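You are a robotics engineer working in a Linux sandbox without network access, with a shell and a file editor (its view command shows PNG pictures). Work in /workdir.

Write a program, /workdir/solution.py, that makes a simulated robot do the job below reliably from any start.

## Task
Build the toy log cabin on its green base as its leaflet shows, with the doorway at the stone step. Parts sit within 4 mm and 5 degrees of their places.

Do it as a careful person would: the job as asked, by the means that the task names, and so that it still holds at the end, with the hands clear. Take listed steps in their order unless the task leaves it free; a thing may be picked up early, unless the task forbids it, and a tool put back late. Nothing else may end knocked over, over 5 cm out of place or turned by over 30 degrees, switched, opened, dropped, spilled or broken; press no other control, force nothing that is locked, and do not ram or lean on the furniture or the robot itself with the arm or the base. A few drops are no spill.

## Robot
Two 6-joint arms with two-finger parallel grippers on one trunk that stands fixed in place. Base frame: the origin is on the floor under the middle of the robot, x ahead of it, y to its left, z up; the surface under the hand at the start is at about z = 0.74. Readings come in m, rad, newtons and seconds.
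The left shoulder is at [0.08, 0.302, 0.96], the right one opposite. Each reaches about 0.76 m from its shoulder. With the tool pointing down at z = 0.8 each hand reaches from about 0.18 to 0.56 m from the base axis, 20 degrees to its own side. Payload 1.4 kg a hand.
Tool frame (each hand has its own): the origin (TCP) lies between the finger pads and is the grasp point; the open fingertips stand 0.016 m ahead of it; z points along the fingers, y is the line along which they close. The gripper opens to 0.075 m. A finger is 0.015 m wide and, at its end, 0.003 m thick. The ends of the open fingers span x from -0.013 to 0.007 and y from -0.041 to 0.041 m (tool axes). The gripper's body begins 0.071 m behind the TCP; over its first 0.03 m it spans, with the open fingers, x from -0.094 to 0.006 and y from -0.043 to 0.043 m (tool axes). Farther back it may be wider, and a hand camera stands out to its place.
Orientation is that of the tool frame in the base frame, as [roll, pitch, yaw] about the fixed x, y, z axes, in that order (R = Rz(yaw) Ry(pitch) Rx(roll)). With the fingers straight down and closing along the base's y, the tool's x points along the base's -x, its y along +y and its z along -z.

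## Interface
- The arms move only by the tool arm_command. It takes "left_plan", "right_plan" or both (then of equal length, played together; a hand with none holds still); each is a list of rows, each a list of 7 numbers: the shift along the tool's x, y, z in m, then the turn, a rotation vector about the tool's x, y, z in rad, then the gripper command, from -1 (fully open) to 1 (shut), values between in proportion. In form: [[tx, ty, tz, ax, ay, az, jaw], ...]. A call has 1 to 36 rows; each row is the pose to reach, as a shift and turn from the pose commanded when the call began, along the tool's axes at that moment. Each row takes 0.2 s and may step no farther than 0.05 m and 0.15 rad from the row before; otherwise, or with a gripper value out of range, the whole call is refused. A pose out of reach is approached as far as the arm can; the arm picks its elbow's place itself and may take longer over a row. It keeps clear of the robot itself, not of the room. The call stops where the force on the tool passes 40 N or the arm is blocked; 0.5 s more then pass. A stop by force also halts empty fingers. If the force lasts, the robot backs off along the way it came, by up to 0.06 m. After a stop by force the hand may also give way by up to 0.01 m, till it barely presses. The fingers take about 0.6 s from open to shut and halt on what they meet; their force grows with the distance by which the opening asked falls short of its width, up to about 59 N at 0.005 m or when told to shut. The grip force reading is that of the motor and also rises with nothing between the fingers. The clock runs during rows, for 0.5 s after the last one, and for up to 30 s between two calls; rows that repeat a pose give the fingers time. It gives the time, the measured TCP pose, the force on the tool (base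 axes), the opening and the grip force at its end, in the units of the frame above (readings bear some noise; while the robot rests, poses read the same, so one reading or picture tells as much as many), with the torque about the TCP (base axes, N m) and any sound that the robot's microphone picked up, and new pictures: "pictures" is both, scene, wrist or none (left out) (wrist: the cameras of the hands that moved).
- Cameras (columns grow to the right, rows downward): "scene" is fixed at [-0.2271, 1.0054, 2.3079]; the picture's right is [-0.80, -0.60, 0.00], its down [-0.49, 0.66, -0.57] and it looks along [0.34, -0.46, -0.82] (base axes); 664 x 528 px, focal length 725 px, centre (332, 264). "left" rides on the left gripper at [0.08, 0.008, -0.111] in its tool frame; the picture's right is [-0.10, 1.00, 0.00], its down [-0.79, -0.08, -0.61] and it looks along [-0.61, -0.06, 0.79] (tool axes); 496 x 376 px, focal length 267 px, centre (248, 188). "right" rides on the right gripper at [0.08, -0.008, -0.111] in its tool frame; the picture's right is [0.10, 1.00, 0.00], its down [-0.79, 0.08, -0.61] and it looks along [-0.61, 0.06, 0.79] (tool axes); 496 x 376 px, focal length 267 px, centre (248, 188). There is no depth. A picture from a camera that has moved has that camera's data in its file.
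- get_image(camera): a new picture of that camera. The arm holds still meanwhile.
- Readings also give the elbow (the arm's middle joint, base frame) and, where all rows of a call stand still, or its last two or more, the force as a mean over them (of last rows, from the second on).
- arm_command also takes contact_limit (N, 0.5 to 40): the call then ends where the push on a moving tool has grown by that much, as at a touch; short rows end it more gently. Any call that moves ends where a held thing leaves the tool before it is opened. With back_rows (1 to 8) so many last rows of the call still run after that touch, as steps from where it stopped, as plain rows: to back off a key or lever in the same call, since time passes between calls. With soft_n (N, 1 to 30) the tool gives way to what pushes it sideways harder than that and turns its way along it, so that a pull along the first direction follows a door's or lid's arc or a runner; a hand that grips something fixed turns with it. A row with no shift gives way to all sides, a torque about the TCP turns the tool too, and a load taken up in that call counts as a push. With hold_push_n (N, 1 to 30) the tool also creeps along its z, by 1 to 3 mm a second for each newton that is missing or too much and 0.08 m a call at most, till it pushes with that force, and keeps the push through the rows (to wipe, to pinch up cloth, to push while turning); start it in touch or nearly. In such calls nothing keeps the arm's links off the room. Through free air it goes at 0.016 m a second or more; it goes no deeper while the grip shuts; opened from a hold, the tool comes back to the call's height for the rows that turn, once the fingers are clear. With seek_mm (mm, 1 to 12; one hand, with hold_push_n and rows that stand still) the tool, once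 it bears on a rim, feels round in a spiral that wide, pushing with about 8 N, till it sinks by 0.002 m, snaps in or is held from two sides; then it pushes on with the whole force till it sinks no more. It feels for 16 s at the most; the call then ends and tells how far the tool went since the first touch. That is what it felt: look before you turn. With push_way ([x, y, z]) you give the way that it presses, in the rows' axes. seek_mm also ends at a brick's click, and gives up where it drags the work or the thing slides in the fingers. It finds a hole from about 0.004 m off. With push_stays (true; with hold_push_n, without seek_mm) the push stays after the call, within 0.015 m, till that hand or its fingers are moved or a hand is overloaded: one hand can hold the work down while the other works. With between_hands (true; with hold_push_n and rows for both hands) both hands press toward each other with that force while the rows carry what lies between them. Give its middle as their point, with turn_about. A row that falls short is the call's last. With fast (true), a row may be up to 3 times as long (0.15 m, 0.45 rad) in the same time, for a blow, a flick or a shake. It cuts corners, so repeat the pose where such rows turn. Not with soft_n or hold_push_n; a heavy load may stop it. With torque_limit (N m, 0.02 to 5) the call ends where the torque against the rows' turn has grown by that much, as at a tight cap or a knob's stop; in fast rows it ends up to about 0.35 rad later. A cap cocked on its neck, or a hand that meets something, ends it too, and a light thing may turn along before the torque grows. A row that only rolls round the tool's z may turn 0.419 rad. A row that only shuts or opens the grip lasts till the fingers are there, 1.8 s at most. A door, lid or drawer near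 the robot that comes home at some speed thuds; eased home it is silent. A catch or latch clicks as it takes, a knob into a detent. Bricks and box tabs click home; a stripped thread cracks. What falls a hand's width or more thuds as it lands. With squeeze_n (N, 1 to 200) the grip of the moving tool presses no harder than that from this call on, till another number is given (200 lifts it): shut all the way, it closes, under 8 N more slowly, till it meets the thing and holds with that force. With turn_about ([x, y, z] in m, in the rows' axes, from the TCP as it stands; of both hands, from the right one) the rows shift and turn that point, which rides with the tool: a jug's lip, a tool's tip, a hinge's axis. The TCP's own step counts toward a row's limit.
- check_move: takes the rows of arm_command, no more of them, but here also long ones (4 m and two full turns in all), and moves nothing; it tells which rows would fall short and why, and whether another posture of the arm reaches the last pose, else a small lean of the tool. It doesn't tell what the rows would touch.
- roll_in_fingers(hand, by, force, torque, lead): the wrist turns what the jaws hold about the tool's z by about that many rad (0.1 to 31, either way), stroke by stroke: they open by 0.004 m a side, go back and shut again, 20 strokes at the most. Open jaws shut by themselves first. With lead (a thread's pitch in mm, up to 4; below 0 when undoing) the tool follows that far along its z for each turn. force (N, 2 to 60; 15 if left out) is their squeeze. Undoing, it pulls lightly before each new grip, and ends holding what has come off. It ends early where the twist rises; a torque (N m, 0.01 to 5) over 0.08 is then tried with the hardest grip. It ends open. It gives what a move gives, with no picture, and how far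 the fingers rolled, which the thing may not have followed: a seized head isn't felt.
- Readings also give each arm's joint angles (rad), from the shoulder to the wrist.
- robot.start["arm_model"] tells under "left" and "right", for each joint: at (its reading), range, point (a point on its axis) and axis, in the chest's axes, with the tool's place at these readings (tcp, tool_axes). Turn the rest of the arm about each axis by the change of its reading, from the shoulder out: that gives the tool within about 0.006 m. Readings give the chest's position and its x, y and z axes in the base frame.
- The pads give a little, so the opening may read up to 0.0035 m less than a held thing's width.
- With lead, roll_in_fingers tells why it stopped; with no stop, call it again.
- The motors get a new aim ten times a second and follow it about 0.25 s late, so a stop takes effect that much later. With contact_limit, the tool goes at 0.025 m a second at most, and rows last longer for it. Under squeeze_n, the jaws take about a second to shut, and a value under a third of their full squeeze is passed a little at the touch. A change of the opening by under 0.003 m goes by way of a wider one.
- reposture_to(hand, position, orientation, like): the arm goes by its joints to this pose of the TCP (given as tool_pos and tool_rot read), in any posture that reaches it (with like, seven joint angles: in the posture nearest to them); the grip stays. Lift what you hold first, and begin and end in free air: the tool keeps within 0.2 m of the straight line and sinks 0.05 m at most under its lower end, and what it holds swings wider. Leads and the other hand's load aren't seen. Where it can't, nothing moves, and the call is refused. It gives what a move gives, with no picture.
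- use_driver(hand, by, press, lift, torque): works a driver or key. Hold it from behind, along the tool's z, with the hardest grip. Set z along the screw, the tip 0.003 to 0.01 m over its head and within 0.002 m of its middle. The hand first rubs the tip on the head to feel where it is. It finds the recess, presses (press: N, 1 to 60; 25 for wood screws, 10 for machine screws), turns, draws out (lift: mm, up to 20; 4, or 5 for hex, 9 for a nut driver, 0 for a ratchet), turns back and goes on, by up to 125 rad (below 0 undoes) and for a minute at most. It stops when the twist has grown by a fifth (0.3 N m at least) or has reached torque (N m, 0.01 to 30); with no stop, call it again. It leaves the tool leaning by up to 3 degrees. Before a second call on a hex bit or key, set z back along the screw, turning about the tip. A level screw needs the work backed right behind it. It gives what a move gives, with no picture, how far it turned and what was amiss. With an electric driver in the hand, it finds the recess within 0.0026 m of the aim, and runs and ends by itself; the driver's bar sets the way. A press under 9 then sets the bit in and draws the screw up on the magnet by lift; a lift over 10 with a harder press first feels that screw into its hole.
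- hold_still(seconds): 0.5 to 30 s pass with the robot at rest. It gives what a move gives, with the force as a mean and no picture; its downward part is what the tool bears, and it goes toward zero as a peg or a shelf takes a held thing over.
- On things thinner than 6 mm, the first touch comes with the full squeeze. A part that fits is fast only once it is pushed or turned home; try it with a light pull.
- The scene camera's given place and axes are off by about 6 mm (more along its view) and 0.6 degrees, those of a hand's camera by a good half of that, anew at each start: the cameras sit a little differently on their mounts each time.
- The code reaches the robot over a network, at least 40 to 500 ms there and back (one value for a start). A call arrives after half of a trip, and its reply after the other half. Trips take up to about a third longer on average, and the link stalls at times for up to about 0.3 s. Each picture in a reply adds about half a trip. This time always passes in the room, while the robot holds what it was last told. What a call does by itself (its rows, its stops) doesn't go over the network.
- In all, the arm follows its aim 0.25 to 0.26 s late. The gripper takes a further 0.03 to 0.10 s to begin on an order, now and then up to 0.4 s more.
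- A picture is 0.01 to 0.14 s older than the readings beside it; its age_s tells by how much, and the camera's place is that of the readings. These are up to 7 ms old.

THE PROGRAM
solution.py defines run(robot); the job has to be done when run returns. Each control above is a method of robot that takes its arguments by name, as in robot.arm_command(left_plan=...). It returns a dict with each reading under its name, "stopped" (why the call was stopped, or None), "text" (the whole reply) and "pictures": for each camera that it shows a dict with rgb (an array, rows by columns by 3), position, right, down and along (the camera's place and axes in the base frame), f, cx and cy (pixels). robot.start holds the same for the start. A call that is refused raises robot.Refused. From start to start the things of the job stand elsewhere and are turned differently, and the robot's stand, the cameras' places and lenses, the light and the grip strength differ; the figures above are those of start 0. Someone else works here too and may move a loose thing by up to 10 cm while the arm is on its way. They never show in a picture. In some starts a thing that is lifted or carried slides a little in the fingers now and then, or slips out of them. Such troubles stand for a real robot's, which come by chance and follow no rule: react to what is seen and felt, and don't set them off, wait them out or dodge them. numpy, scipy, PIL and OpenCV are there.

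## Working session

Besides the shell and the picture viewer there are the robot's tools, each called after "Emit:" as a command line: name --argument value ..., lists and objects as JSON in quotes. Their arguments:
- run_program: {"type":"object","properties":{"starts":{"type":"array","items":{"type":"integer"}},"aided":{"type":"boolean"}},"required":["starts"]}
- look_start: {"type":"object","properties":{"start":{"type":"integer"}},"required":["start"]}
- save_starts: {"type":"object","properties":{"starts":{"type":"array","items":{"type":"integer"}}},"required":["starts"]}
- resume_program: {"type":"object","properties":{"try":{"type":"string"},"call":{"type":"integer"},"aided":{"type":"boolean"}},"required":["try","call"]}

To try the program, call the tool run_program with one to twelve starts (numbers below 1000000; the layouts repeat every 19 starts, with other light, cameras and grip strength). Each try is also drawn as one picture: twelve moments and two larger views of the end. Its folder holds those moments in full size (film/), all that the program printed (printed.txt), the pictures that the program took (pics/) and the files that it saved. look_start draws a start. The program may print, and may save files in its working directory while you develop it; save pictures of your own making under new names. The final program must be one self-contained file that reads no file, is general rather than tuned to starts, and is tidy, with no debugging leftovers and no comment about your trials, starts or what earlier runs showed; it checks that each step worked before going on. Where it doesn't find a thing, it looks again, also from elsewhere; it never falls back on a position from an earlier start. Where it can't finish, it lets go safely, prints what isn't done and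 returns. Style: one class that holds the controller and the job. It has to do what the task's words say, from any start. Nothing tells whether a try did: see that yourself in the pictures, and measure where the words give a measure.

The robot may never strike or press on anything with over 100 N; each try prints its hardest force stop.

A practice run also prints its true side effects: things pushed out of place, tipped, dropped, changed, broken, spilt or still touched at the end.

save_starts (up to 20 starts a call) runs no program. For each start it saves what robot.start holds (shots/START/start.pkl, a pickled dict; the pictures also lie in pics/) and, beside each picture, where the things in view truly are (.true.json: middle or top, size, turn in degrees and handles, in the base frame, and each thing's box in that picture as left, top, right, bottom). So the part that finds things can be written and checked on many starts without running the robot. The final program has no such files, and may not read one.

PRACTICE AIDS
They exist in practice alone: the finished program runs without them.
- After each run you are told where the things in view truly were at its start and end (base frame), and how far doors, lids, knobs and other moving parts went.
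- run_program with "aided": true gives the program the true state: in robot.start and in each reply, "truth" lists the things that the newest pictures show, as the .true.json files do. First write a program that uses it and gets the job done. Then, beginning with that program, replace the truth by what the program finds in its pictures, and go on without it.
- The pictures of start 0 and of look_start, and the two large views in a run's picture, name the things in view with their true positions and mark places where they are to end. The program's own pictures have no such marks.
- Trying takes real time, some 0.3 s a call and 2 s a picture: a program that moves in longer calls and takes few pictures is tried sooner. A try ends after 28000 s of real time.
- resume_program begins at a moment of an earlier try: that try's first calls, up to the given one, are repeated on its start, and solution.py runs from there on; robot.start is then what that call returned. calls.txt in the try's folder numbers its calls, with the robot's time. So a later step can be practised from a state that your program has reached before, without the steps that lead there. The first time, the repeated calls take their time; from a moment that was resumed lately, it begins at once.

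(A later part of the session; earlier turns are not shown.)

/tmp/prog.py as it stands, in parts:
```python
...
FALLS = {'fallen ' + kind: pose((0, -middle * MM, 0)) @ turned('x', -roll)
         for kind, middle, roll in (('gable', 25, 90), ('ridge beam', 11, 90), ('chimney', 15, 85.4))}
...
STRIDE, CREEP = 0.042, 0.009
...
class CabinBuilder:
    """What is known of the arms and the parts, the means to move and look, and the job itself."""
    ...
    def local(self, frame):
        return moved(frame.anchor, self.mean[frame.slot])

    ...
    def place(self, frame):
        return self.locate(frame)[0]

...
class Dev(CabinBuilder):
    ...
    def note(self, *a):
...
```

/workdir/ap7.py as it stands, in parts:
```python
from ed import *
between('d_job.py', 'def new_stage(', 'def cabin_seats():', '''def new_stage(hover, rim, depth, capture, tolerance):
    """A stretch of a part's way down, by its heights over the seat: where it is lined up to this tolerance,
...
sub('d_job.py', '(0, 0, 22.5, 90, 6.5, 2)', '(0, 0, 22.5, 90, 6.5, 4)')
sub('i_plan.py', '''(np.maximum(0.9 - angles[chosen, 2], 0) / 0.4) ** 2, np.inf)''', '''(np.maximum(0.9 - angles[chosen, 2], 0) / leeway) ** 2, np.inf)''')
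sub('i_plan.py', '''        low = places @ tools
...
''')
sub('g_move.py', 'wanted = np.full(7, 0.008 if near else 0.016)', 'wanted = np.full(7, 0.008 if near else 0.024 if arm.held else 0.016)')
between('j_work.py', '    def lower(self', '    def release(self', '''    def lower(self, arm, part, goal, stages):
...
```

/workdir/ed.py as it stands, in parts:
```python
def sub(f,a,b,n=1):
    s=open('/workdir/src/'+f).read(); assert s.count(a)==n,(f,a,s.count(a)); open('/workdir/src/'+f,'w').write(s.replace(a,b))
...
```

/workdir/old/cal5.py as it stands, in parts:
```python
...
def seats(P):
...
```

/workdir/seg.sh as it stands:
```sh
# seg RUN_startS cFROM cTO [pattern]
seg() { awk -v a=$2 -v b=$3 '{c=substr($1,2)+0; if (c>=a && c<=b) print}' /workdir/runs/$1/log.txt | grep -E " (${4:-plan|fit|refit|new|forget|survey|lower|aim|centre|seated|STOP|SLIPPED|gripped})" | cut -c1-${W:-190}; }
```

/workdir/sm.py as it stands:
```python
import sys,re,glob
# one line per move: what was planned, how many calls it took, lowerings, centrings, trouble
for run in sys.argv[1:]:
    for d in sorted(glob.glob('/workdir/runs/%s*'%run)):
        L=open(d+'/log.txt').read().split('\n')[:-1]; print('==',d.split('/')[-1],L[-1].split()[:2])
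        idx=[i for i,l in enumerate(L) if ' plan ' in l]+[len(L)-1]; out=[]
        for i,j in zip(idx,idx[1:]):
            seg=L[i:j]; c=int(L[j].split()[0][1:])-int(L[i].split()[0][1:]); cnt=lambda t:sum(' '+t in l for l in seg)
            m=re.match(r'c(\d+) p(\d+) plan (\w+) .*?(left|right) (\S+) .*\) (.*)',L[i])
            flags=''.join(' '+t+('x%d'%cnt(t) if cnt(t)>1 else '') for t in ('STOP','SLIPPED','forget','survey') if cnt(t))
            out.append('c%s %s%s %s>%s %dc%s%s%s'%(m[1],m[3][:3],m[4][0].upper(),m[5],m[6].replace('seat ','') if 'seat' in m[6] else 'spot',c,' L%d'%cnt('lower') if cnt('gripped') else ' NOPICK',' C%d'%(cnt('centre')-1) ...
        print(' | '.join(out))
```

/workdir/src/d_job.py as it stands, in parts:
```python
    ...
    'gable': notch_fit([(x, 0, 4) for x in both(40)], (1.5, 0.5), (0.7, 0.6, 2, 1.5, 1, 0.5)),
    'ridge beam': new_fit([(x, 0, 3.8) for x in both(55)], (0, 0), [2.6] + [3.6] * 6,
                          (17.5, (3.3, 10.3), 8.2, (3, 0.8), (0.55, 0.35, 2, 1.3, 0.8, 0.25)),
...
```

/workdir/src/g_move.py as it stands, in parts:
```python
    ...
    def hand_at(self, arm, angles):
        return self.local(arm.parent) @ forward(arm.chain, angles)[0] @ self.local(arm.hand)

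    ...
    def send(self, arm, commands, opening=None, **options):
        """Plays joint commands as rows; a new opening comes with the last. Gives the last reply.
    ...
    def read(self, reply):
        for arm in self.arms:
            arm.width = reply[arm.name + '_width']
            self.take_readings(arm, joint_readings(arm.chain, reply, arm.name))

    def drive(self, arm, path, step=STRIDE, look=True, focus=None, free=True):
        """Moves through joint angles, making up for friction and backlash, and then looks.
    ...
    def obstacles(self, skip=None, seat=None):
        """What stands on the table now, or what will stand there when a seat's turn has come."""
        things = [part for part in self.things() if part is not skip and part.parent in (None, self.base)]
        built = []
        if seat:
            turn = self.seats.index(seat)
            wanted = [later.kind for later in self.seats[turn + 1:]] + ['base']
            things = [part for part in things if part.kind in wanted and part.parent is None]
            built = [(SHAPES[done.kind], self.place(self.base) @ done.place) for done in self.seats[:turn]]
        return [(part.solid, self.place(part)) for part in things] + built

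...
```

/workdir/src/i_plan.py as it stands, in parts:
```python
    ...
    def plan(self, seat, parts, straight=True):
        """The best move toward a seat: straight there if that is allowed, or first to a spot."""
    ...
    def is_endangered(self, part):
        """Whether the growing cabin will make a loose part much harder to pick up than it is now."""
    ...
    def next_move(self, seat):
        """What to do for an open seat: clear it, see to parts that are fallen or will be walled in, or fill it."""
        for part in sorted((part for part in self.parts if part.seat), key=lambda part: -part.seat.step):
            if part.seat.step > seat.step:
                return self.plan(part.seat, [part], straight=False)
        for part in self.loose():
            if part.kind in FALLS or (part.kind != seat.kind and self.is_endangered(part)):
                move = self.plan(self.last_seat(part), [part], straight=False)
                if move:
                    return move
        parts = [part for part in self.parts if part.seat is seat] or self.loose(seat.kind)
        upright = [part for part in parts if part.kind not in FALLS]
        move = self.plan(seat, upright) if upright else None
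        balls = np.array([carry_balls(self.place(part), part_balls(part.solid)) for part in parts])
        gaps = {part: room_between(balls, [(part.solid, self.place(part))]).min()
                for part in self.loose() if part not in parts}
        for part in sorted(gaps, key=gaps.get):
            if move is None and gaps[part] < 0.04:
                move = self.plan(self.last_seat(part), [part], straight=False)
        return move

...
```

```bash
cd /workdir && cat > t.py <<'EOF'
from ed import *
sub('i_plan.py', '''        """What to do for an open seat: clear it, see to parts that are fallen or will be walled in, or fill it."""''',
 '''        """What to do for an open seat: clear it, rescue a part that will be walled in, or fill it."""''')
sub('i_plan.py', '''            if part.kind in FALLS or (part.kind != seat.kind and self.is_endangered(part)):''',
 '''            if not part.kind.endswith(seat.kind) and self.is_endangered(part):''')
sub('i_plan.py', '''        move = self.plan(seat, upright) if upright else None''', '''        move = self.plan(seat, upright or parts, straight=bool(upright))''')
sub('g_move.py', '''            wanted = [later.kind for later in self.seats[turn + 1:]] + ['base']
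            things = [part for part in things if part.kind in wanted and part.parent is None]''',
'''            wanted = ('base', *[later.kind for later in self.seats[turn + 1:]])
            things = [part for part in things if part.kind.endswith(wanted) and part.parent is None]''')
sub('d_job.py', "[2.6] + [3.6] * 6,", "[2.6, 3.6, 3.6] + [4.4] * 4,")
EOF
python3 t.py
cat > src/extra.py <<'EOF'
def drop_drive(self, arm, path, step=STRIDE, *a, **k):
    todo = vars(self).setdefault('todo', ['short log', 'gable', 'ridge beam', 'roof panel', 'chimney'])
    if arm.held and step == STRIDE and arm.held.kind in todo:
        todo.remove(arm.held.kind)
        pts = np.linspace(path[:-1], path[1:], 6, endpoint=False).transpose(1, 0, 2).reshape(-1, 6)
        at = (self.hand_at(arm, pts) @ self.local(arm.held))[:, :3, 3]
        ok = np.flatnonzero(norm(at[:, :2] - self.place(self.base)[:2, 3], axis=1) > 0.2)
        n = self.random.choice(ok) if len(ok) else 0
        self.note('DROP', arm.held.kind, at[n] * 1000)
        CabinBuilder.drive(self, arm, [*path[:n // 6 + 1], pts[n]], step, look=False)
        self.read(self.send(arm, [arm.command] * 2, arm.width + 0.006))
        raise Slipped
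    return CabinBuilder.drive(self, arm, path, step, *a, **k)
Dev.drive = drop_drive
EOF
./build.sh dev; rm -rf runs/01[5-9]*/st runs/023* runs/024*/st; du -sh runs
```

```text
2106 solution.py
2.0G	runs
```

Emit:
run_program --starts '[2001,2002,2003,2004]' --aided true

```text
start 2001: the program ran to its end; ended at 1974 s after 792 calls; force stops 0; side effects: none; picture: runs/025_start2001/film.png
truly, at the start (base frame, m): cabin base middle [0.514, -0.03, 0.756], turned 106.0 degrees; short log middle [0.398, 0.397, 0.75], turned 64.0 degrees; short log middle [0.362, 0.293, 0.75], turned -71.0 degrees; long log middle [0.335, 0.068, 0.75], turned -93.0 degrees; medium log middle [0.439, -0.196, 0.75], turned -3.0 degrees; medium log middle [0.433, -0.258, 0.75], turned 0.0 degrees; short log middle [0.463, 0.392, 0.75], turned -61.0 degrees; short log middle [0.624, 0.402, 0.75], turned -79.0 degrees; long log middle [0.416, 0.202, 0.75], turned 95.0 degrees; medium log middle [0.402, -0.296, 0.75], turned 1.0 degrees; medium log middle [0.426, -0.378, 0.75], turned 10.0 degrees; long log middle [0.483, 0.199, 0.75], turned -87.0 degrees; long log middle [0.567, 0.238, 0.75], turned -100.0 degrees; gable middle [0.459, -0.55, 0.765], turned -58.0 degrees; roof panel middle [0.562, -0.292, 0.749], turned -93.0 degrees; gable middle [0.531, -0.465, 0.765], turned -86.0 degrees
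truly, at the end (base frame, m): cabin base middle [0.514, -0.03, 0.756], turned 106.0 degrees; short log middle [0.521, 0.246, 0.75], turned -21.0 degrees; short log middle [0.528, 0.03, 0.772], turned -74.0 degrees; long log middle [0.466, -0.044, 0.772], turned -74.0 degrees; medium log middle [0.439, -0.196, 0.75], turned -3.0 degrees; medium log middle [0.433, -0.258, 0.75], turned 0.0 degrees; short log middle [0.558, -0.074, 0.772], turned -74.0 degrees; short log middle [0.386, 0.084, 0.75], turned 30.0 degrees; long log middle [0.416, 0.202, 0.75], turned 95.0 degrees; medium log middle [0.402, -0.296, 0.75], turned 1.0 degrees; medium log middle [0.351, -0.082, 0.75], turned 90.0 degrees; long log middle [0.483, 0.199, 0.75], turned -86.0 degrees; long log middle [0.567, 0.238, 0.75], turned -100.0 degrees; gable middle [0.459, -0.55, 0.765], turned -58.0 degrees; roof panel middle [0.562, -0.292, 0.749], turned -93.0 degrees; gable middle [0.531, -0.465, 0.765], turned -86.0 degrees
Not finished: a short log could not be seated. Not in place: short log, short log, long log, medium log, medium log, short log, short log, long log, medium log, medium log, long log, long log, gable, gable, ridge beam, roof panel, roof panel, chimney
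pictures 320 calls 792 clock 1974.2 real 2274 parts 17

start 2002: the program ran to its end; ended at 1158 s after 548 calls; force stops 0; side effects: none; picture: runs/025_start2002/film.png
truly, at the start (base frame, m): cabin base middle [0.413, 0.0, 0.756], turned 90.0 degrees; short log middle [0.352, 0.501, 0.75], turned 136.0 degrees; short log middle [0.393, 0.419, 0.75], turned -115.0 degrees; long log middle [0.345, 0.276, 0.75], turned 92.0 degrees; medium log middle [0.436, -0.165, 0.75], turned 0.0 degrees; medium log middle [0.382, -0.214, 0.75], turned 3.0 degrees; short log middle [0.564, 0.395, 0.75], turned 161.0 degrees; short log middle [0.578, 0.501, 0.75], turned -139.0 degrees; long log middle [0.403, 0.222, 0.75], turned -84.0 degrees; medium log middle [0.374, -0.26, 0.75], turned -177.0 degrees; medium log middle [0.413, -0.319, 0.75], turned 9.0 degrees; long log middle [0.557, 0.241, 0.75], turned -82.0 degrees; long log middle [0.451, 0.282, 0.75], turned -87.0 degrees; gable middle [0.621, -0.34, 0.765], turned -91.0 degrees; roof panel middle [0.57, -0.224, 0.749], turned 81.0 degrees; gable middle [0.453, -0.383, 0.765], turned 92.0 degrees
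truly, at the end (base frame, m): cabin base middle [0.413, 0.0, 0.756], turned 90.0 degrees; short log middle [0.442, 0.055, 0.772], turned 90.0 degrees; short log middle [0.443, 0.056, 0.792], turned -90.0 degrees; long log middle [0.362, 0.001, 0.772], turned -90.0 degrees; medium log middle [0.402, -0.054, 0.782], turned 1.0 degrees; medium log middle [0.403, 0.056, 0.782], turned 0.0 degrees; short log middle [0.442, -0.054, 0.772], turned 90.0 degrees; short log middle [0.442, -0.054, 0.792], turned 90.0 degrees; long log middle [0.363, 0.0, 0.792], turned 90.0 degrees; medium log middle [0.402, -0.054, 0.802], turned 180.0 degrees; medium log middle [0.402, 0.055, 0.802], turned 0.0 degrees; long log middle [0.362, 0.001, 0.812], turned 90.0 degrees; long log middle [0.441, 0.0, 0.812], turned 90.0 degrees; gable middle [0.402, -0.055, 0.837], turned -90.0 degrees; roof panel middle [0.57, -0.224, 0.749], turned 81.0 degrees; gable middle [0.402, 0.056, 0.837], turned 90.0 degrees
Not finished: a ridge beam could not be seated. Not in place: ridge beam, roof panel, roof panel, chimney
pictures 248 calls 548 clock 1157.4 real 1435 parts 18

start 2003: the program ran to its end; ended at 2047 s after 1055 calls; force stops 0; side effects: none; picture: runs/025_start2003/film.png
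truly, at the start (base frame, m): cabin base middle [0.282, -0.017, 0.756], turned -95.0 degrees; short log middle [0.185, 0.395, 0.75], turned -69.0 degrees; short log middle [0.243, 0.325, 0.75], turned 27.0 degrees; long log middle [0.18, 0.199, 0.75], turned -77.0 degrees; medium log middle [0.211, -0.18, 0.75], turned 0.0 degrees; medium log middle [0.208, -0.251, 0.75], turned -17.0 degrees; short log middle [0.264, 0.424, 0.75], turned -95.0 degrees; short log middle [0.329, 0.334, 0.75], turned 9.0 degrees; long log middle [0.242, 0.201, 0.75], turned -94.0 degrees; medium log middle [0.258, -0.318, 0.75], turned 3.0 degrees; medium log middle [0.232, -0.393, 0.75], turned -3.0 degrees; long log middle [0.315, 0.204, 0.75], turned -92.0 degrees; long log middle [0.425, 0.211, 0.75], turned -103.0 degrees; gable middle [0.392, -0.422, 0.765], turned 38.0 degrees; roof panel middle [0.467, -0.208, 0.749], turned 2.0 degrees; gable middle [0.299, -0.531, 0.765], turned -86.0 degrees
truly, at the end (base frame, m): cabin base middle [0.281, -0.017, 0.756], turned -95.0 degrees; short log middle [0.245, -0.068, 0.792], turned -95.0 degrees; short log middle [0.246, -0.069, 0.772], turned 84.0 degrees; long log middle [0.329, -0.019, 0.811], turned -95.0 degrees; long log middle [0.249, -0.012, 0.811], turned 85.0 degrees; medium log middle [0.285, -0.072, 0.782], turned -6.0 degrees; long log middle [0.331, -0.021, 0.772], turned 85.0 degrees; long log middle [0.329, -0.021, 0.792], turned 85.0 degrees; gable middle [0.284, -0.07, 0.837], turned 84.0 degrees; roof panel middle [0.328, -0.02, 0.847], turned -95.0 degrees; gable middle [0.294, 0.041, 0.837], turned -95.0 degrees; roof panel middle [0.251, -0.012, 0.847], turned 85.0 degrees; ridge beam middle [0.289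, -0.015, 0.864], turned -95.0 degrees; chimney middle [0.289, -0.015, 0.885], turned -4.0 degrees
pictures 406 calls 1055 clock 2046.5 real 2841 parts 18

start 2004: the program ran to its end; ended at 1010 s after 493 calls; force stops 0; side effects: none; picture: runs/025_start2004/film.png
truly, at the start (base frame, m): cabin base middle [0.365, 0.115, 0.756], turned -90.0 degrees; short log middle [0.232, 0.533, 0.75], turned 112.0 degrees; short log middle [0.3, 0.477, 0.75], turned 170.0 degrees; long log middle [0.231, 0.28, 0.75], turned -95.0 degrees; medium log middle [0.258, -0.034, 0.75], turned -4.0 degrees; medium log middle [0.257, -0.1, 0.75], turned 4.0 degrees; short log middle [0.394, 0.533, 0.75], turned 78.0 degrees; short log middle [0.478, 0.486, 0.75], turned 89.0 degrees; long log middle [0.292, 0.331, 0.75], turned -92.0 degrees; medium log middle [0.25, -0.156, 0.75], turned 3.0 degrees; medium log middle [0.277, -0.198, 0.75], turned 0.0 degrees; long log middle [0.344, 0.348, 0.75], turned -82.0 degrees; long log middle [0.424, 0.33, 0.75], turned 105.0 degrees; gable middle [0.274, -0.262, 0.765], turned -83.0 degrees; roof panel middle [0.42, -0.147, 0.749], turned 93.0 degrees; gable middle [0.261, -0.375, 0.765], turned -67.0 degrees
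truly, at the end (base frame, m): cabin base middle [0.365, 0.115, 0.756], turned -90.0 degrees; short log middle [0.334, 0.17, 0.772], turned 89.0 degrees; short log middle [0.334, 0.17, 0.792], turned 90.0 degrees; long log middle [0.415, 0.115, 0.811], turned 89.0 degrees; medium log middle [0.374, 0.06, 0.782], turned 0.0 degrees; medium log middle [0.374, 0.17, 0.782], turned 0.0 degrees; long log middle [0.414, 0.115, 0.772], turned 90.0 degrees; medium log middle [0.375, 0.17, 0.802], turned 180.0 degrees; medium log middle [0.374, 0.06, 0.802], turned 180.0 degrees; long log middle [0.414, 0.115, 0.792], turned 90.0 degrees; long log middle [0.335, 0.115, 0.811], turned -90.0 degrees; gable middle [0.375, 0.169, 0.837], turned -90.0 degrees; roof panel middle [0.414, 0.114, 0.847], turned 90.0 degrees; gable middle [0.375, 0.059, 0.837], turned -90.0 degrees; roof panel middle [0.336, 0.114, 0.847], turned 90.0 degrees; ridge beam middle [0.375, 0.113, 0.864], turned -90.0 degrees
pictures 218 calls 493 clock 1009.6 real 1361 parts 18
```

```bash
cd /workdir; python3 sm.py 025; grep DROP runs/025*/log.txt
```

```text
== 025_start2001 ['c792', 'p320']
c48 shoL 6.8>0 9c L0 SLIPPED forgetx3 survey | c57 shoL 5.7>0 31c L1 forgetx3 surveyx6 | c88 shoL 0.8>1 21c L1 | c109 lonR 0.2>2 11c NOPICK forgetx4 surveyx3 | c120 lonR 0.2>2 39c NOPICK forgetx7 surveyx27 | c159 lonR 0.4>2 5c NOPICK forgetx4 surveyx2 | c164 lonL 0.4>2 19c L1 forget survey | c183 medR 0.0>3 66c L1 forgetx18 surveyx30 | c249 shoL 4.7>spot 27c L1 forget surveyx11 | c276 shoR 0.4>0 20c NOPICK forget surveyx11 | c296 shoR 1.2>0 57c L1 forgetx2 surveyx13 | c353 shoR 4.6>0 41c L1 | c394 shoR 4.4>0 39c L1 | c433 shoR 6.4>0 39c L1 | c472 shoL 6.1>0 38c L1 | c510 shoL 8.2>0 48c L1 forget surveyx10 | c558 shoR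 8.4>0 38c L1 | c596 shoR 10.4>0 41c L1 | c637 shoL 9.8>0 38c L1 | c675 shoL 12.0>0 36c L1 | c711 shoR 12.4>0 42c L1 | c753 shoR 14.4>0 39c L1
== 025_start2002 ['c548', 'p248']
c15 shoL 0.2>0 9c L0 SLIPPED forget | c24 rooL 6.3>spot 11c L0 SLIPPED forget survey | c35 shoL 0.2>0 13c L1 | c48 shoL 0.4>1 17c L1 C1 | c65 lonL 0.2>2 18c L1 | c83 medR 0.0>3 24c L1 C1 forget survey | c107 medR 0.0>4 15c L1 | c122 shoL 1.3>5 41c L2 | c163 shoL 0.0>5 15c L1 | c178 shoL 2.5>6 18c L1 | c196 lonL 0.0>7 15c L1 C1 | c211 medR 0.1>8 17c L1 | c228 medR 0.0>9 24c L2 C2 | c252 lonL 0.0>10 13c L1 | c265 lonL 0.0>11 14c L1 | c279 gabR 0.3>12 10c L0 SLIPPED forget survey | c289 gabR 0.3>12 23c L1 C1 | c312 gabR 0.4>13 21c L1 C2 | c333 ridL 5.4>14 11c L0 SLIPPED forget survey | c344 falL 14.3>spot 12c L1 | c356 falL 11.8>spot 18c L2 | c374 falL 11.8>spot 13c L1 | c387 falL 11.9>spot 13c L1 | c400 falL 11.8>spot 14c L1 | c414 falL 11.8>spot 13c L1 | c427 falL 11.8>spot 13c L1 | c440 falL 11.8>spot 14c L1 | c454 falL 11.9>spot 14c L1 | c468 falL 11.9>spot 13c L1 | c481 falL 11.8>spot 13c L1 | c494 falL 11.8>spot 13c L1 | c507 falL 11.8>spot 13c L1 | c520 falL 11.8>spot 14c L1 | c534 falL 11.8>spot 14c L1
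== 025_start2003 ['c1055', 'p406']
c42 lonL 0.2>0 17c L1 | c59 lonL 16.1>spot 12c L1 | c71 shoL 0.2>1 9c L0 SLIPPED forget | c80 shoL 0.2>1 17c L1 | c97 shoL 0.4>2 17c L1 C1 | c114 medR 0.3>3 17c L1 | c131 medR 0.3>4 21c L1 forget survey | c152 lonL 0.0>5 18c L1 | c170 shoL 0.3>6 13c L1 C1 | c183 shoL 11.2>spot 13c L1 forget survey | c196 shoL 0.0>7 16c L1 C1 | c212 medR 0.8>8 23c L1 | c235 medR 0.8>9 18c L1 C1 | c253 lonL 0.0>10 19c L1 C1 | c272 lonL 0.2>11 18c L1 | c290 gabR 0.0>12 9c L0 SLIPPED forget | c299 gabR 0.0>12 22c L1 | c321 gabR 0.0>13 17c L1 C1 | c338 ridL 0.0>14 11c L0 SLIPPED forget survey | c349 ridL 0.0>14 66c L4 C2 | c415 rooR 0.3>15 10c L0 SLIPPED forget survey | c425 rooR 0.3>15 58c L3 C2 | c483 rooR 1.0>16 17c L1 C1 | c500 chiL 0.0>17 9c L0 SLIPPED forget | c509 chiL 0.0>17 100c L6 | c609 chiR 0.0>17 6c L0 | c615 chiR 0.0>17 98c L6 | c713 chiR 2.2>17 118c L8 forget survey | c831 falR 3.8>spot 13c L1 forget surveyx2 | c844 chiL 2.0>17 29c L2 C2 | c873 chiL 5.4>spot 12c L1 | c885 rooR 0.3>15 32c L2 C2 | c917 chiL 2.0>17 36c L2 C2 | c953 chiL 5.4>spot 12c L1 | c965 rooR 0.3>15 48c L2 C2 | c1013 chiL 2.0>17 42c L2 C2
== 025_start2004 ['c493', 'p218']
c24 lonL 0.2>0 17c L1 | c41 shoL 0.2>1 8c L0 SLIPPED forget | c49 shoL 0.2>1 13c L1 C1 | c62 shoL 0.2>2 20c L1 | c82 medL 0.3>3 19c L1 C1 | c101 medL 0.3>4 21c L1 C2 | c122 lonL 0.0>5 18c L1 C2 | c140 shoL 0.0>6 21c L2 C1 | c161 shoL 0.3>7 17c L1 C1 | c178 medL 0.3>8 16c L1 C1 | c194 medL 0.8>9 19c L1 | c213 lonL 0.0>10 12c L1 | c225 lonL 0.0>11 17c L1 C1 forget survey | c242 gabR 3.3>spot 9c L0 SLIPPED forget | c251 gabL 1.0>12 17c L1 C2 | c268 gabR 2.0>13 25c L1 C2 | c293 ridL 0.0>14 11c L0 SLIPPED forget survey | c304 falL 12.1>spot 14c L1 forget survey | c318 falL 4.0>spot 13c L1 forget survey | c331 ridL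 0.0>14 38c L3 C1 | c369 rooL 1.6>15 10c L0 SLIPPED forget survey | c379 rooL 1.0>15 24c L1 | c403 rooR 5.4>16 22c L1 C2 | c425 chiL 0.2>17 12c L0 SLIPPED forget | c437 chiL 1.0>17 56c L3
runs/025_start2001/log.txt:c52 p37 DROP short log [521.5 246.  809. ]
runs/025_start2002/log.txt:c20 p14 DROP short log [464.8 274.6 814.1]
runs/025_start2002/log.txt:c30 p18 DROP roof panel [468.8 440.2 967.3]
runs/025_start2002/log.txt:c284 p131 DROP gable [ 447.6 -386.1  864.2]
runs/025_start2002/log.txt:c339 p154 DROP ridge beam [699.4 401.4 921. ]
runs/025_start2003/log.txt:c76 p46 DROP short log [329.3 331.8 816.8]
runs/025_start2003/log.txt:c295 p146 DROP gable [ 412.5 -350.3  864.4]
runs/025_start2003/log.txt:c344 p166 DROP ridge beam [534.9 174.3 898. ]
runs/025_start2003/log.txt:c420 p194 DROP roof panel [ 444.2 -195.3  925.7]
runs/025_start2003/log.txt:c505 p224 DROP chimney [475.3 369.3 903.5]
runs/025_start2004/log.txt:c45 p27 DROP short log [362.  382.5 813.6]
runs/025_start2004/log.txt:c247 p124 DROP gable [ 273.5 -157.9  864. ]
runs/025_start2004/log.txt:c299 p145 DROP ridge beam [507.1 304.6 775.4]
runs/025_start2004/log.txt:c374 p178 DROP roof panel [ 417.5 -133.5  906.2]
runs/025_start2004/log.txt:c433 p200 DROP chimney [529.3 531.3 850.7]
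```

```bash
cd /workdir && . ./seg.sh; W=230 seg 025_start2001 0 60 | head -150
```

```text
c2 p1 fit han:0.76 bas:0.64
c2 p1 new long log 0.98 0.99 0
c2 p1 new long log 0.99 0.98 0
c2 p1 new medium log 0.99 0.96 0
c2 p1 new medium log 0.98 0.99 0
c2 p1 new long log 0.99 0.93 0
c2 p1 new chimney 0.88 0.98 0
c3 p2 fit han:0.78 bas:0.94 lon:0.62 med:0.99 med:0.92
c4 p3 fit han:0.78 bas:0.31 lon:0.93 med:0.98 lon:0.96 chi:0.81/0.14
c6 p4 fit han:0.66 bas:0.77 lon:0.54 lon:0.97 chi:0.0
c6 p4 forget long log
c6 p4 forget chimney
c6 p4 new ridge beam 0.88 0.42 0
c7 p5 fit han:0.73 bas:0.04/0.15 med:0.16/0.12 med:0.37
c7 p5 refit base 0.08 146.0 29.0 [ 22.1 -18.3   0.   -0.   -0.    5.1]
c7 p5 refit base 0.07 144.0 29.0 [10.8 -1.   0.  -0.   0.   0.8]
c7 p5 refit base 0.04 66.0 29.0 [ 1.  -2.  -0.  -0.  -0.   1.6]
c7 p5 refit base 0.07 147.0 29.0 [11.3 -1.1  0.  -0.   0.   0.8]
c7 p5 forget medium log
c7 p5 survey 364 3
c8 p6 fit han:0.75 med:0.56
c8 p6 new roof panel 0.94 0.51 0
c8 p6 new medium log 0.97 0.83 0
c8 p6 survey 370 4
c9 p7 fit han:0.81 bas:0.14/0.18 lon:0.46 med:0.37/0.26
c9 p7 refit base 0.3 146.0 9.0 [ 18.9 -21.5   0.   -0.   -0.    3.1]
c9 p7 refit base 0.12 35.0 9.0 [-10.2  -5.4  -0.    0.    0.    2.8]
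c9 p7 refit base 0.12 32.0 9.0 [-11.   -5.4  -0.    0.    0.    2.8]
c9 p7 refit base 0.16 49.0 9.0 [ 9.6 -6.3 -0.   0.   0.   4.2]
c9 p7 forget medium log
c9 p7 new medium log 0.94 0.63 0
c9 p7 new medium log 0.97 0.76 0
c9 p7 survey 390 4
c10 p8 fit han:0.63 med:0.99
c10 p8 new roof panel 0.96 0.45 0
c10 p8 new medium log 0.99 0.71 0
c10 p8 new medium log 0.98 0.95 0
c10 p8 survey 354 6
c11 p9 fit han:0.22 bas:0.23 med:0.56
c11 p9 new roof panel 0.95 0.52 0
c11 p9 new roof panel 0.88 0.61 0
c11 p9 survey 311 6
c13 p10 fit han:0.73 bas:0.57 lon:1.0 med:0.31/0.78
c13 p10 forget medium log
c13 p10 new long log 1.0 0.95 0
c13 p10 new short log 1.0 0.98 0
c13 p10 new long log 0.99 0.97 0
c13 p10 new chimney 0.9 1.0 0
c13 p10 new fallen chimney 0.92 0.87 1
c13 p10 survey 308 9
c15 p11 fit han:0.83 bas:0.2/0.12 lon:0.35 med:0.81 med:0.85
c15 p11 refit base 0.39 170.0 61.0 [  7.2 -19.4   0.   -0.   -0.    3.1]
c15 p11 refit base 0.28 155.0 170.0 [ 3.2  3.3  0.  -0.  -0.   4.7]
c15 p11 refit base 0.29 161.0 170.0 [ 3.   2.9  0.  -0.  -0.   4.2]
c15 p11 refit base 0.28 130.0 170.0 [ 3.8  2.9  0.  -0.  -0.   4.1]
c15 p11 new medium log 0.97 0.9 1
c15 p11 new medium log 0.98 0.95 0
c15 p11 survey 274 10
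c16 p12 fit han:0.8 med:0.87 med:0.55 med:0.99
c16 p12 survey 258 10
c17 p13 fit han:0.2 bas:0.15 med:0.62 med:0.29
c17 p13 new roof panel 0.96 0.51 0
c17 p13 new roof panel 0.93 0.58 0
c17 p13 survey 239 10
c18 p14 fit han:0.56 bas:0.58 med:0.65 med:0.96
c18 p14 new roof panel 0.97 0.48 0
c18 p14 survey 248 10
c19 p15 fit han:0.79 bas:0.12 med:0.64 med:0.97 med:0.98 med:0.99
c19 p15 refit base 0.38 223.0 112.0 [-3.2  3.2  0.  -0.  -0.   0.2]
c19 p15 refit base 0.37 219.0 223.0 [-3.3  3.1  0.  -0.  -0.   0.2]
c19 p15 refit base 0.37 221.0 223.0 [-3.4  3.1  0.  -0.  -0.   0.2]
c19 p15 refit base 0.32 161.0 223.0 [-0.6  0.9  0.  -0.  -0.  -1.9]
c19 p15 new gable 0.94 0.84 0
c19 p15 new roof panel 0.97 0.96 0
c19 p15 new roof panel 0.94 0.95 0
c19 p15 new ridge beam 0.98 0.96 0
c19 p15 survey 202 14
c21 p16 fit han:0.69 bas:0.32/0.11 lon:0.97 lon:0.93 lon:0.99 sho:0.97 lon:0.97 chi:0.99/0.1 rid:0.6/0.05
c21 p16 new short log 1.0 0.96 0
c21 p16 new short log 0.99 0.98 0
c21 p16 new short log 0.99 0.99 0
c21 p16 survey 69 17
c22 p17 fit han:0.77 sho:0.39/0.38
c22 p17 forget short log
c22 p17 survey 187 16
c23 p18 fit han:0.77 bas:0.2/0.08 lon:1.0 med:0.09/0.44 lon:0.97 lon:0.98 chi:0.99/0.04 med:0.37/0.57 gab:0.58/0.57 roo:0.58/0.29 roo:0.64/0.32 rid:0.59/0.43
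c23 p18 refit base 0.78 259.0 148.0 [ 0.5 17.7 -0.   0.  -0.  -2.6]
c23 p18 refit base 0.24 181.0 259.0 [-0.7 -1.6 -0.   0.  -0.  -2. ]
c23 p18 refit base 0.17 177.0 259.0 [-0.9 -4.9 -0.   0.  -0.  -2. ]
c23 p18 forget medium log
c23 p18 forget medium log
c23 p18 forget gable
c23 p18 forget ridge beam
c23 p18 new short log 0.99 0.99 0
c23 p18 survey 476 13
c25 p19 fit han:0.68 bas:0.27/0.13 med:0.86 med:0.9 roo:0.97 roo:0.97
c25 p19 new gable 0.84 0.96 0
c25 p19 new fallen gable 0.89 0.79 0
c25 p19 new medium log 0.99 0.9 0
c25 p19 new fallen ridge beam 0.82 0.53 1
c25 p19 new medium log 0.99 0.92 0
c25 p19 new fallen ridge beam 0.72 0.53 1
c25 p19 survey 176 17
c26 p20 fit han:0.79 bas:0.23/0.2 lon:0.32/0.43 lon:0.53/0.18 med:0.86 med:0.9 roo:0.96 roo:0.91 gab:0.97 fal:0.75 med:0.93 med:0.94
c26 p20 forget long log
c26 p20 new gable 0.95 0.79 0
c26 p20 new fallen ridge beam 0.89 0.47 1
c26 p20 new long log 0.97 0.78 0
c26 p20 new fallen ridge beam 0.85 0.74 1
c26 p20 new chimney 0.79 0.41 1
c26 p20 survey 123 18
c28 p21 fit han:0.33 bas:0.89/0.17 lon:0.99 lon:0.98 lon:0.96 chi:0.95/0.07 sho:0.99 sho:0.99 sho:0.98 lon:0.47/0.37
c28 p21 forget long log
c28 p21 survey 221 17
c29 p22 fit han:0.48 bas:0.63 lon:1.0 med:0.92 med:0.87 lon:0.98 roo:0.68/0.41 roo:0.56/0.43 gab:0.77 fal:0.42 med:0.95 med:0.93 gab:0.34
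c29 p22 forget roof panel
c29 p22 forget roof panel
c29 p22 new long log 1.0 0.97 0
c29 p22 new fallen ridge beam 0.9 0.58 1
c29 p22 survey 225 16
c31 p23 fit han:0.17 bas:0.14 med:0.98 gab:0.99 fal:0.92 med:0.65 gab:0.96
c31 p23 refit base 0.56 63.0 7.0 [  1.2 -18.8   0.   -0.    0.    2. ]
c31 p23 refit base 0.18 32.0 63.0 [ 0.8 -1.6  0.  -0.   0.   1.8]
c31 p23 refit base 0.07 2.0 63.0 [-3.9 -2.1  0.  -0.   0.   0.4]
c31 p23 refit base 0.18 33.0 63.0 [ 0.8 -1.6  0.  -0.  -0.   1.8]
c31 p23 new roof panel 0.97 0.98 0
c31 p23 new roof panel 0.97 0.94 0
c31 p23 survey 106 18
c33 p24 fit han:0.7 sho:0.23
c33 p24 survey 64 18
c35 p25 fit han:0.55 med:0.99 gab:1.0 fal:0.97 gab:0.98 roo:1.0
c35 p25 survey 69 18
c36 p26 fit han:0.47 bas:0.06 lon:0.41/0.17 lon:0.32/0.47 lon:0.57/0.23 chi:0.78/0.83 sho:0.71/0.38 sho:0.76/0.8 sho:0.83/0.73 lon:0.14/0.07
c36 p26 refit base 0.15 177.0 61.0 [18.8 -0.   0.  -0.  -0.  -0.3]
c36 p26 refit base 0.08 66.0 61.0 [ 1.5  0.2  0.   0.  -0.  -0.6]
c36 p26 refit base 0.07 61.0 61.0 [ 1.2  0.2  0.   0.  -0.  -0.5]
c36 p26 refit base 0.08 83.0 61.0 [11.1  0.3  0.  -0.  -0.  -0.6]
c36 p26 forget long log
c36 p26 forget short log
c36 p26 new ridge beam 0.94 0.78 0
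c36 p26 new fallen ridge beam 0.87 0.69 1
c36 p26 new long log 0.99 0.9 1
c36 p26 new long log 0.95 0.91 1
c36 p26 new short log 1.0 0.98 0
c36 p26 new chimney 0.85 0.97 0
c36 p26 survey 126 19
c38 p27 fit han:0.75 bas:0.13/0.86 lon:0.2/0.36 lon:0.47/0.26 chi:0.91/0.09 sho:0.94 sho:0.97 sho:0.98 sho:0.28/0.96
c38 p27 forget long log
c38 p27 forget short log
c38 p27 survey 403 17
```

```bash
cd /workdir && sed -n 1,150p src/b_vision.py; cat vw.py lb.py
```

```text
# Vision. A tone is (log red/green, log green/blue, log brightness), with the lit table's
# brightness as zero.

TONES = np.array([(-0.17, -0.05, -0.3), (-0.08, 0.72, -0.3), (0.4, 0.72, -0.2), (0.5, 0.5, -0.8),
                  (1.0, 0.25, -0.7), (0.13, 0.18, -0.8), (0.12, 0.18, 0.1), (0.16, 0.24, -1.1)])
SHADING = np.array([0.06, 0.14, -0.4])
TONE_METRIC = inv(np.outer(SHADING, SHADING) + np.diag([0.06, 0.12, 0.25]) ** 2)


def tone(rgb):
    logs = np.log(rgb + 5)
    return np.stack([logs[..., 0] - logs[..., 1], logs[..., 1] - logs[..., 2],
                     np.log(rgb.mean(-1) + 12)], -1)


def colour_cast(picture):
    """What has to be taken off a camera's tones, judged from the table."""
    tones = tone(cv2.blur(picture['rgb'].astype(np.float32), (5, 5))).reshape(-1, 3)
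    table = tones[(tones[:, 0] < -0.08) & (tones[:, 1] < 0.1)]
    if len(table) < 5000:
        return np.array([0, 0, 4.9])
    lit = table[table[:, 2] >= np.median(table[:, 2])]
    return np.median(lit, 0) - (-0.19, -0.1, 0)


def make_view(picture, cast):
    rgb = picture['rgb'].astype(np.float32)
    a, b, light = np.moveaxis(tone(cv2.GaussianBlur(rgb, (0, 0), 0.7)) - cast, -1, 0)
    labels = np.full(a.shape, GREY, np.uint8)
    labels[a < -0.03 - 0.07 * light] = TABLE
    warm = (a > 0.22 - 0.12 * light) | ((b > 0.33) & (light > -0.4))
    labels[warm] = np.where(b - a + 0.25 * light > 0.08, WOOD, BROWN)[warm]
    labels[(b - 2 * a > 0.5) & (b > 0.3) & (rgb[..., 0] < 248)] = GREEN
    labels[(a > 0.5) & (b < 1.1 * a - 0.4)] = RED
    return Record(rgb=rgb, labels=labels, light=light, focal=picture['f'],
                  centre=np.array([picture['cx'], picture['cy']]), size=np.array(a.shape[::-1]))


def project(view, points):
    return points[..., :2] / np.maximum(points[..., 2:], 0.005) * view.focal + view.centre


def rays(view, pixels):
    return np.c_[(pixels - view.centre) / view.focal, np.ones(len(pixels))]


def ground(view, camera, pixels, height):
    """Where the rays through these pixels meet a level plane."""
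    ways = rays(view, pixels) @ camera[:3, :3].T
    return camera[:3, 3] + ways * ((height - camera[2, 3]) / np.minimum(ways[:, 2:], -0.02))


def sample(image, pixels):
    pixels = (pixels - 0.5).astype(np.float32)
    return cv2.remap(image, pixels[..., 0], pixels[..., 1], cv2.INTER_LINEAR,
                     borderMode=cv2.BORDER_REPLICATE)


def grown(mask, pixels):
    """A mask made wider, or narrower if pixels is negative."""
    disc = cv2.getStructuringElement(cv2.MORPH_ELLIPSE, (2 * abs(pixels) + 1,) * 2)
    return (cv2.dilate if pixels > 0 else cv2.erode)(mask.astype(np.uint8), disc) > 0


def silhouette(view, solid, place):
    """The pixels that a shape covers. Here and below, places are in the camera's frame."""
    mask = np.zeros(view.labels.shape, np.uint8)
    for part in solid.pieces:
        corners = carry(place, part.corners)
        if corners[:, 2].max() > 0.02:
            hull = cv2.convexHull(((project(view, corners) - 0.5) * 8).astype(np.int32))
            cv2.fillConvexPoly(mask, hull, 1, shift=3)
    return mask > 0


def behind_robot(view, camera):
    """The pixels in which the robot's own shoulder plate shows."""
    ways = rays(view, np.argwhere(view.labels >= 0)[:, ::-1] + 0.5) @ camera[:3, :3].T
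    sides = np.array([SHAPES['robot'].low, SHAPES['robot'].high]) - camera[:3, 3]
    one, other = sides[..., None] / (ways.T + 1e-12)
    entry = np.minimum(one, other).max(0)
    return ((entry > 0) & (entry < np.maximum(one, other).min(0))).reshape(view.labels.shape)


def cast_rays(view, solids, places, pixels):
    """Depth, shape, colour and normal of what lies nearest behind each pixel."""
    ways, count = rays(view, pixels), len(pixels)
    depth, owner = np.full(count, 9.0), np.full(count, -1)
    colour, normal = np.full(count, TABLE), np.zeros((count, 3))

    def within(among, corners):
        box = project(view, corners)
        return among[((pixels[among] >= box.min(0)) & (pixels[among] <= box.max(0))).all(1)]

    for i, (solid, place) in enumerate(zip(solids, places)):
        near = within(np.arange(count), carry(place, solid.corners))
        eye = inv(place)[:3, 3]
        for part in solid.pieces if len(near) else ():
            k = within(near, carry(place, part.corners))
            if not len(k):
                continue
            normals = part.normals @ place[:3, :3].T
            slope = ways[k] @ normals.T + 1e-12
            crossing = (part.offsets - part.normals @ eye) / slope
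            entries = np.where(slope < 0, crossing, -9)
            entry = entries.max(1)
            hit = (entry > 0.01) & (entry < depth[k]) & (entry < np.where(slope > 0, crossing, 9).min(1))
            k = k[hit]
            depth[k], owner[k], colour[k] = entry[hit], i, part.colour
            normal[k] = normals[entries[hit].argmax(1)]
    return depth, owner, colour, normal


def edge_points(view, solid, place, spacing):
    """Points along the contours and creases that face the camera, and their normals in the picture."""
    start, end, one, other = np.moveaxis(solid.edges, 1, 0)
    to_eye = inv(place)[:3, 3] - start
    first, second = (to_eye * one).sum(1) > 0, (to_eye * other).sum(1) > 0
    depth = carry(place, (start + end) / 2)[:, 2]
    shown = np.flatnonzero((first != second) | (first & ((one * other).sum(1) < 0.7)))
    length = norm(end - start, axis=1)[shown] * view.focal / np.maximum(depth[shown], 0.06)
    counts = (length / spacing + shown * 0.618 % 1).astype(int)
    edge = np.repeat(shown, counts)
    along = (np.arange(len(edge)) - np.repeat(counts.cumsum() - counts, counts) + 0.5) / np.repeat(counts, counts)
    points = start[edge] + along[:, None] * (end - start)[edge]
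    seen = carry(place, points)
    pixels = project(view, seen)
    way = project(view, carry(place, points + MM * unit(end - start)[edge])) - pixels
    keep = ((seen[:, 2] > 0.03) & (pixels > 4).all(1) & (pixels < view.size - 4).all(1)
            & (norm(way, axis=1) * seen[:, 2] > 0.35 * MM * view.focal))
    return points[keep], seen[keep], unit(way[keep])[:, ::-1] * [-1, 1]


def visible_edges(view, solids, places):
    """The edge points that nothing hides, with the colours expected on their two sides."""
    found = [edge_points(view, solid, place, 3) for solid, place in zip(solids, places)]
    body = np.repeat(np.arange(len(found)), [len(f[0]) for f in found])
    points, seen, normals = (np.concatenate(x) for x in zip(*found))
    pixels = project(view, seen)
    probes = np.vstack([pixels + step * normals for step in (-0.15, 0.15, -2.2, 2.2)])
    depth, owner, colour, normal = (x.reshape(4, len(body), *x.shape[1:])
                                    for x in cast_rays(view, solids, places, probes))

    def same(i, j):
        return (colour[i] == colour[j]) & ((normal[i] * normal[j]).sum(1) > 0.7)

    ahead = seen[:, 2] - depth[:2]
    shown = (ahead * abs((normal[:2] * unit(seen)).sum(-1)) < 0.4 * MM).all(0) & (owner[:2] == body).any(0)
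from load import *
# vw.py RUN cols scale box pics... : recorded pictures with the fit drawn (after observing); Nr = raw
run=sys.argv[1]; cols=int(sys.argv[2]); k=float(sys.argv[3]); x0,y0,x1,y1=map(int,sys.argv[4].split(','))
ims=[]
for a in sys.argv[5:]:
    n=int(a.rstrip('r')); b,arm,p,f=picture(run,n); b.quiet=True
    g=(255*(p['rgb']/255.)**0.7)
    if a.endswith('r'): im=cv2.resize(g[...,::-1].astype(np.uint8),None,fx=3,fy=3,interpolation=cv2.INTER_CUBIC)
    else:
        if f is not None: f.expected=0
        b.observe(arm,p,f); im=draw(g,b.first,3)
    im=im[y0*3:y1*3,x0*3:x1*3].copy(); cv2.putText(im,str(n),(10,40),0,1.3,(255,255,255),3); ims.append(im)
mont(ims,cols,'v/a.png',k)
from load import *
# lb.py RUN pics... : pictures beside their colour labels
ims=[]
for n in sys.argv[2:]:
    b,arm,p,f=picture(sys.argv[1],int(n)); v=b.view_from(arm,p)
    P=np.vstack([PAL,np.full((4,3),255,np.uint8)]); ims+=[p['rgb'][:260,:,::-1].astype(np.uint8),P[v.labels][:260]]
mont(ims,2,'v/a.png',1.3)
```

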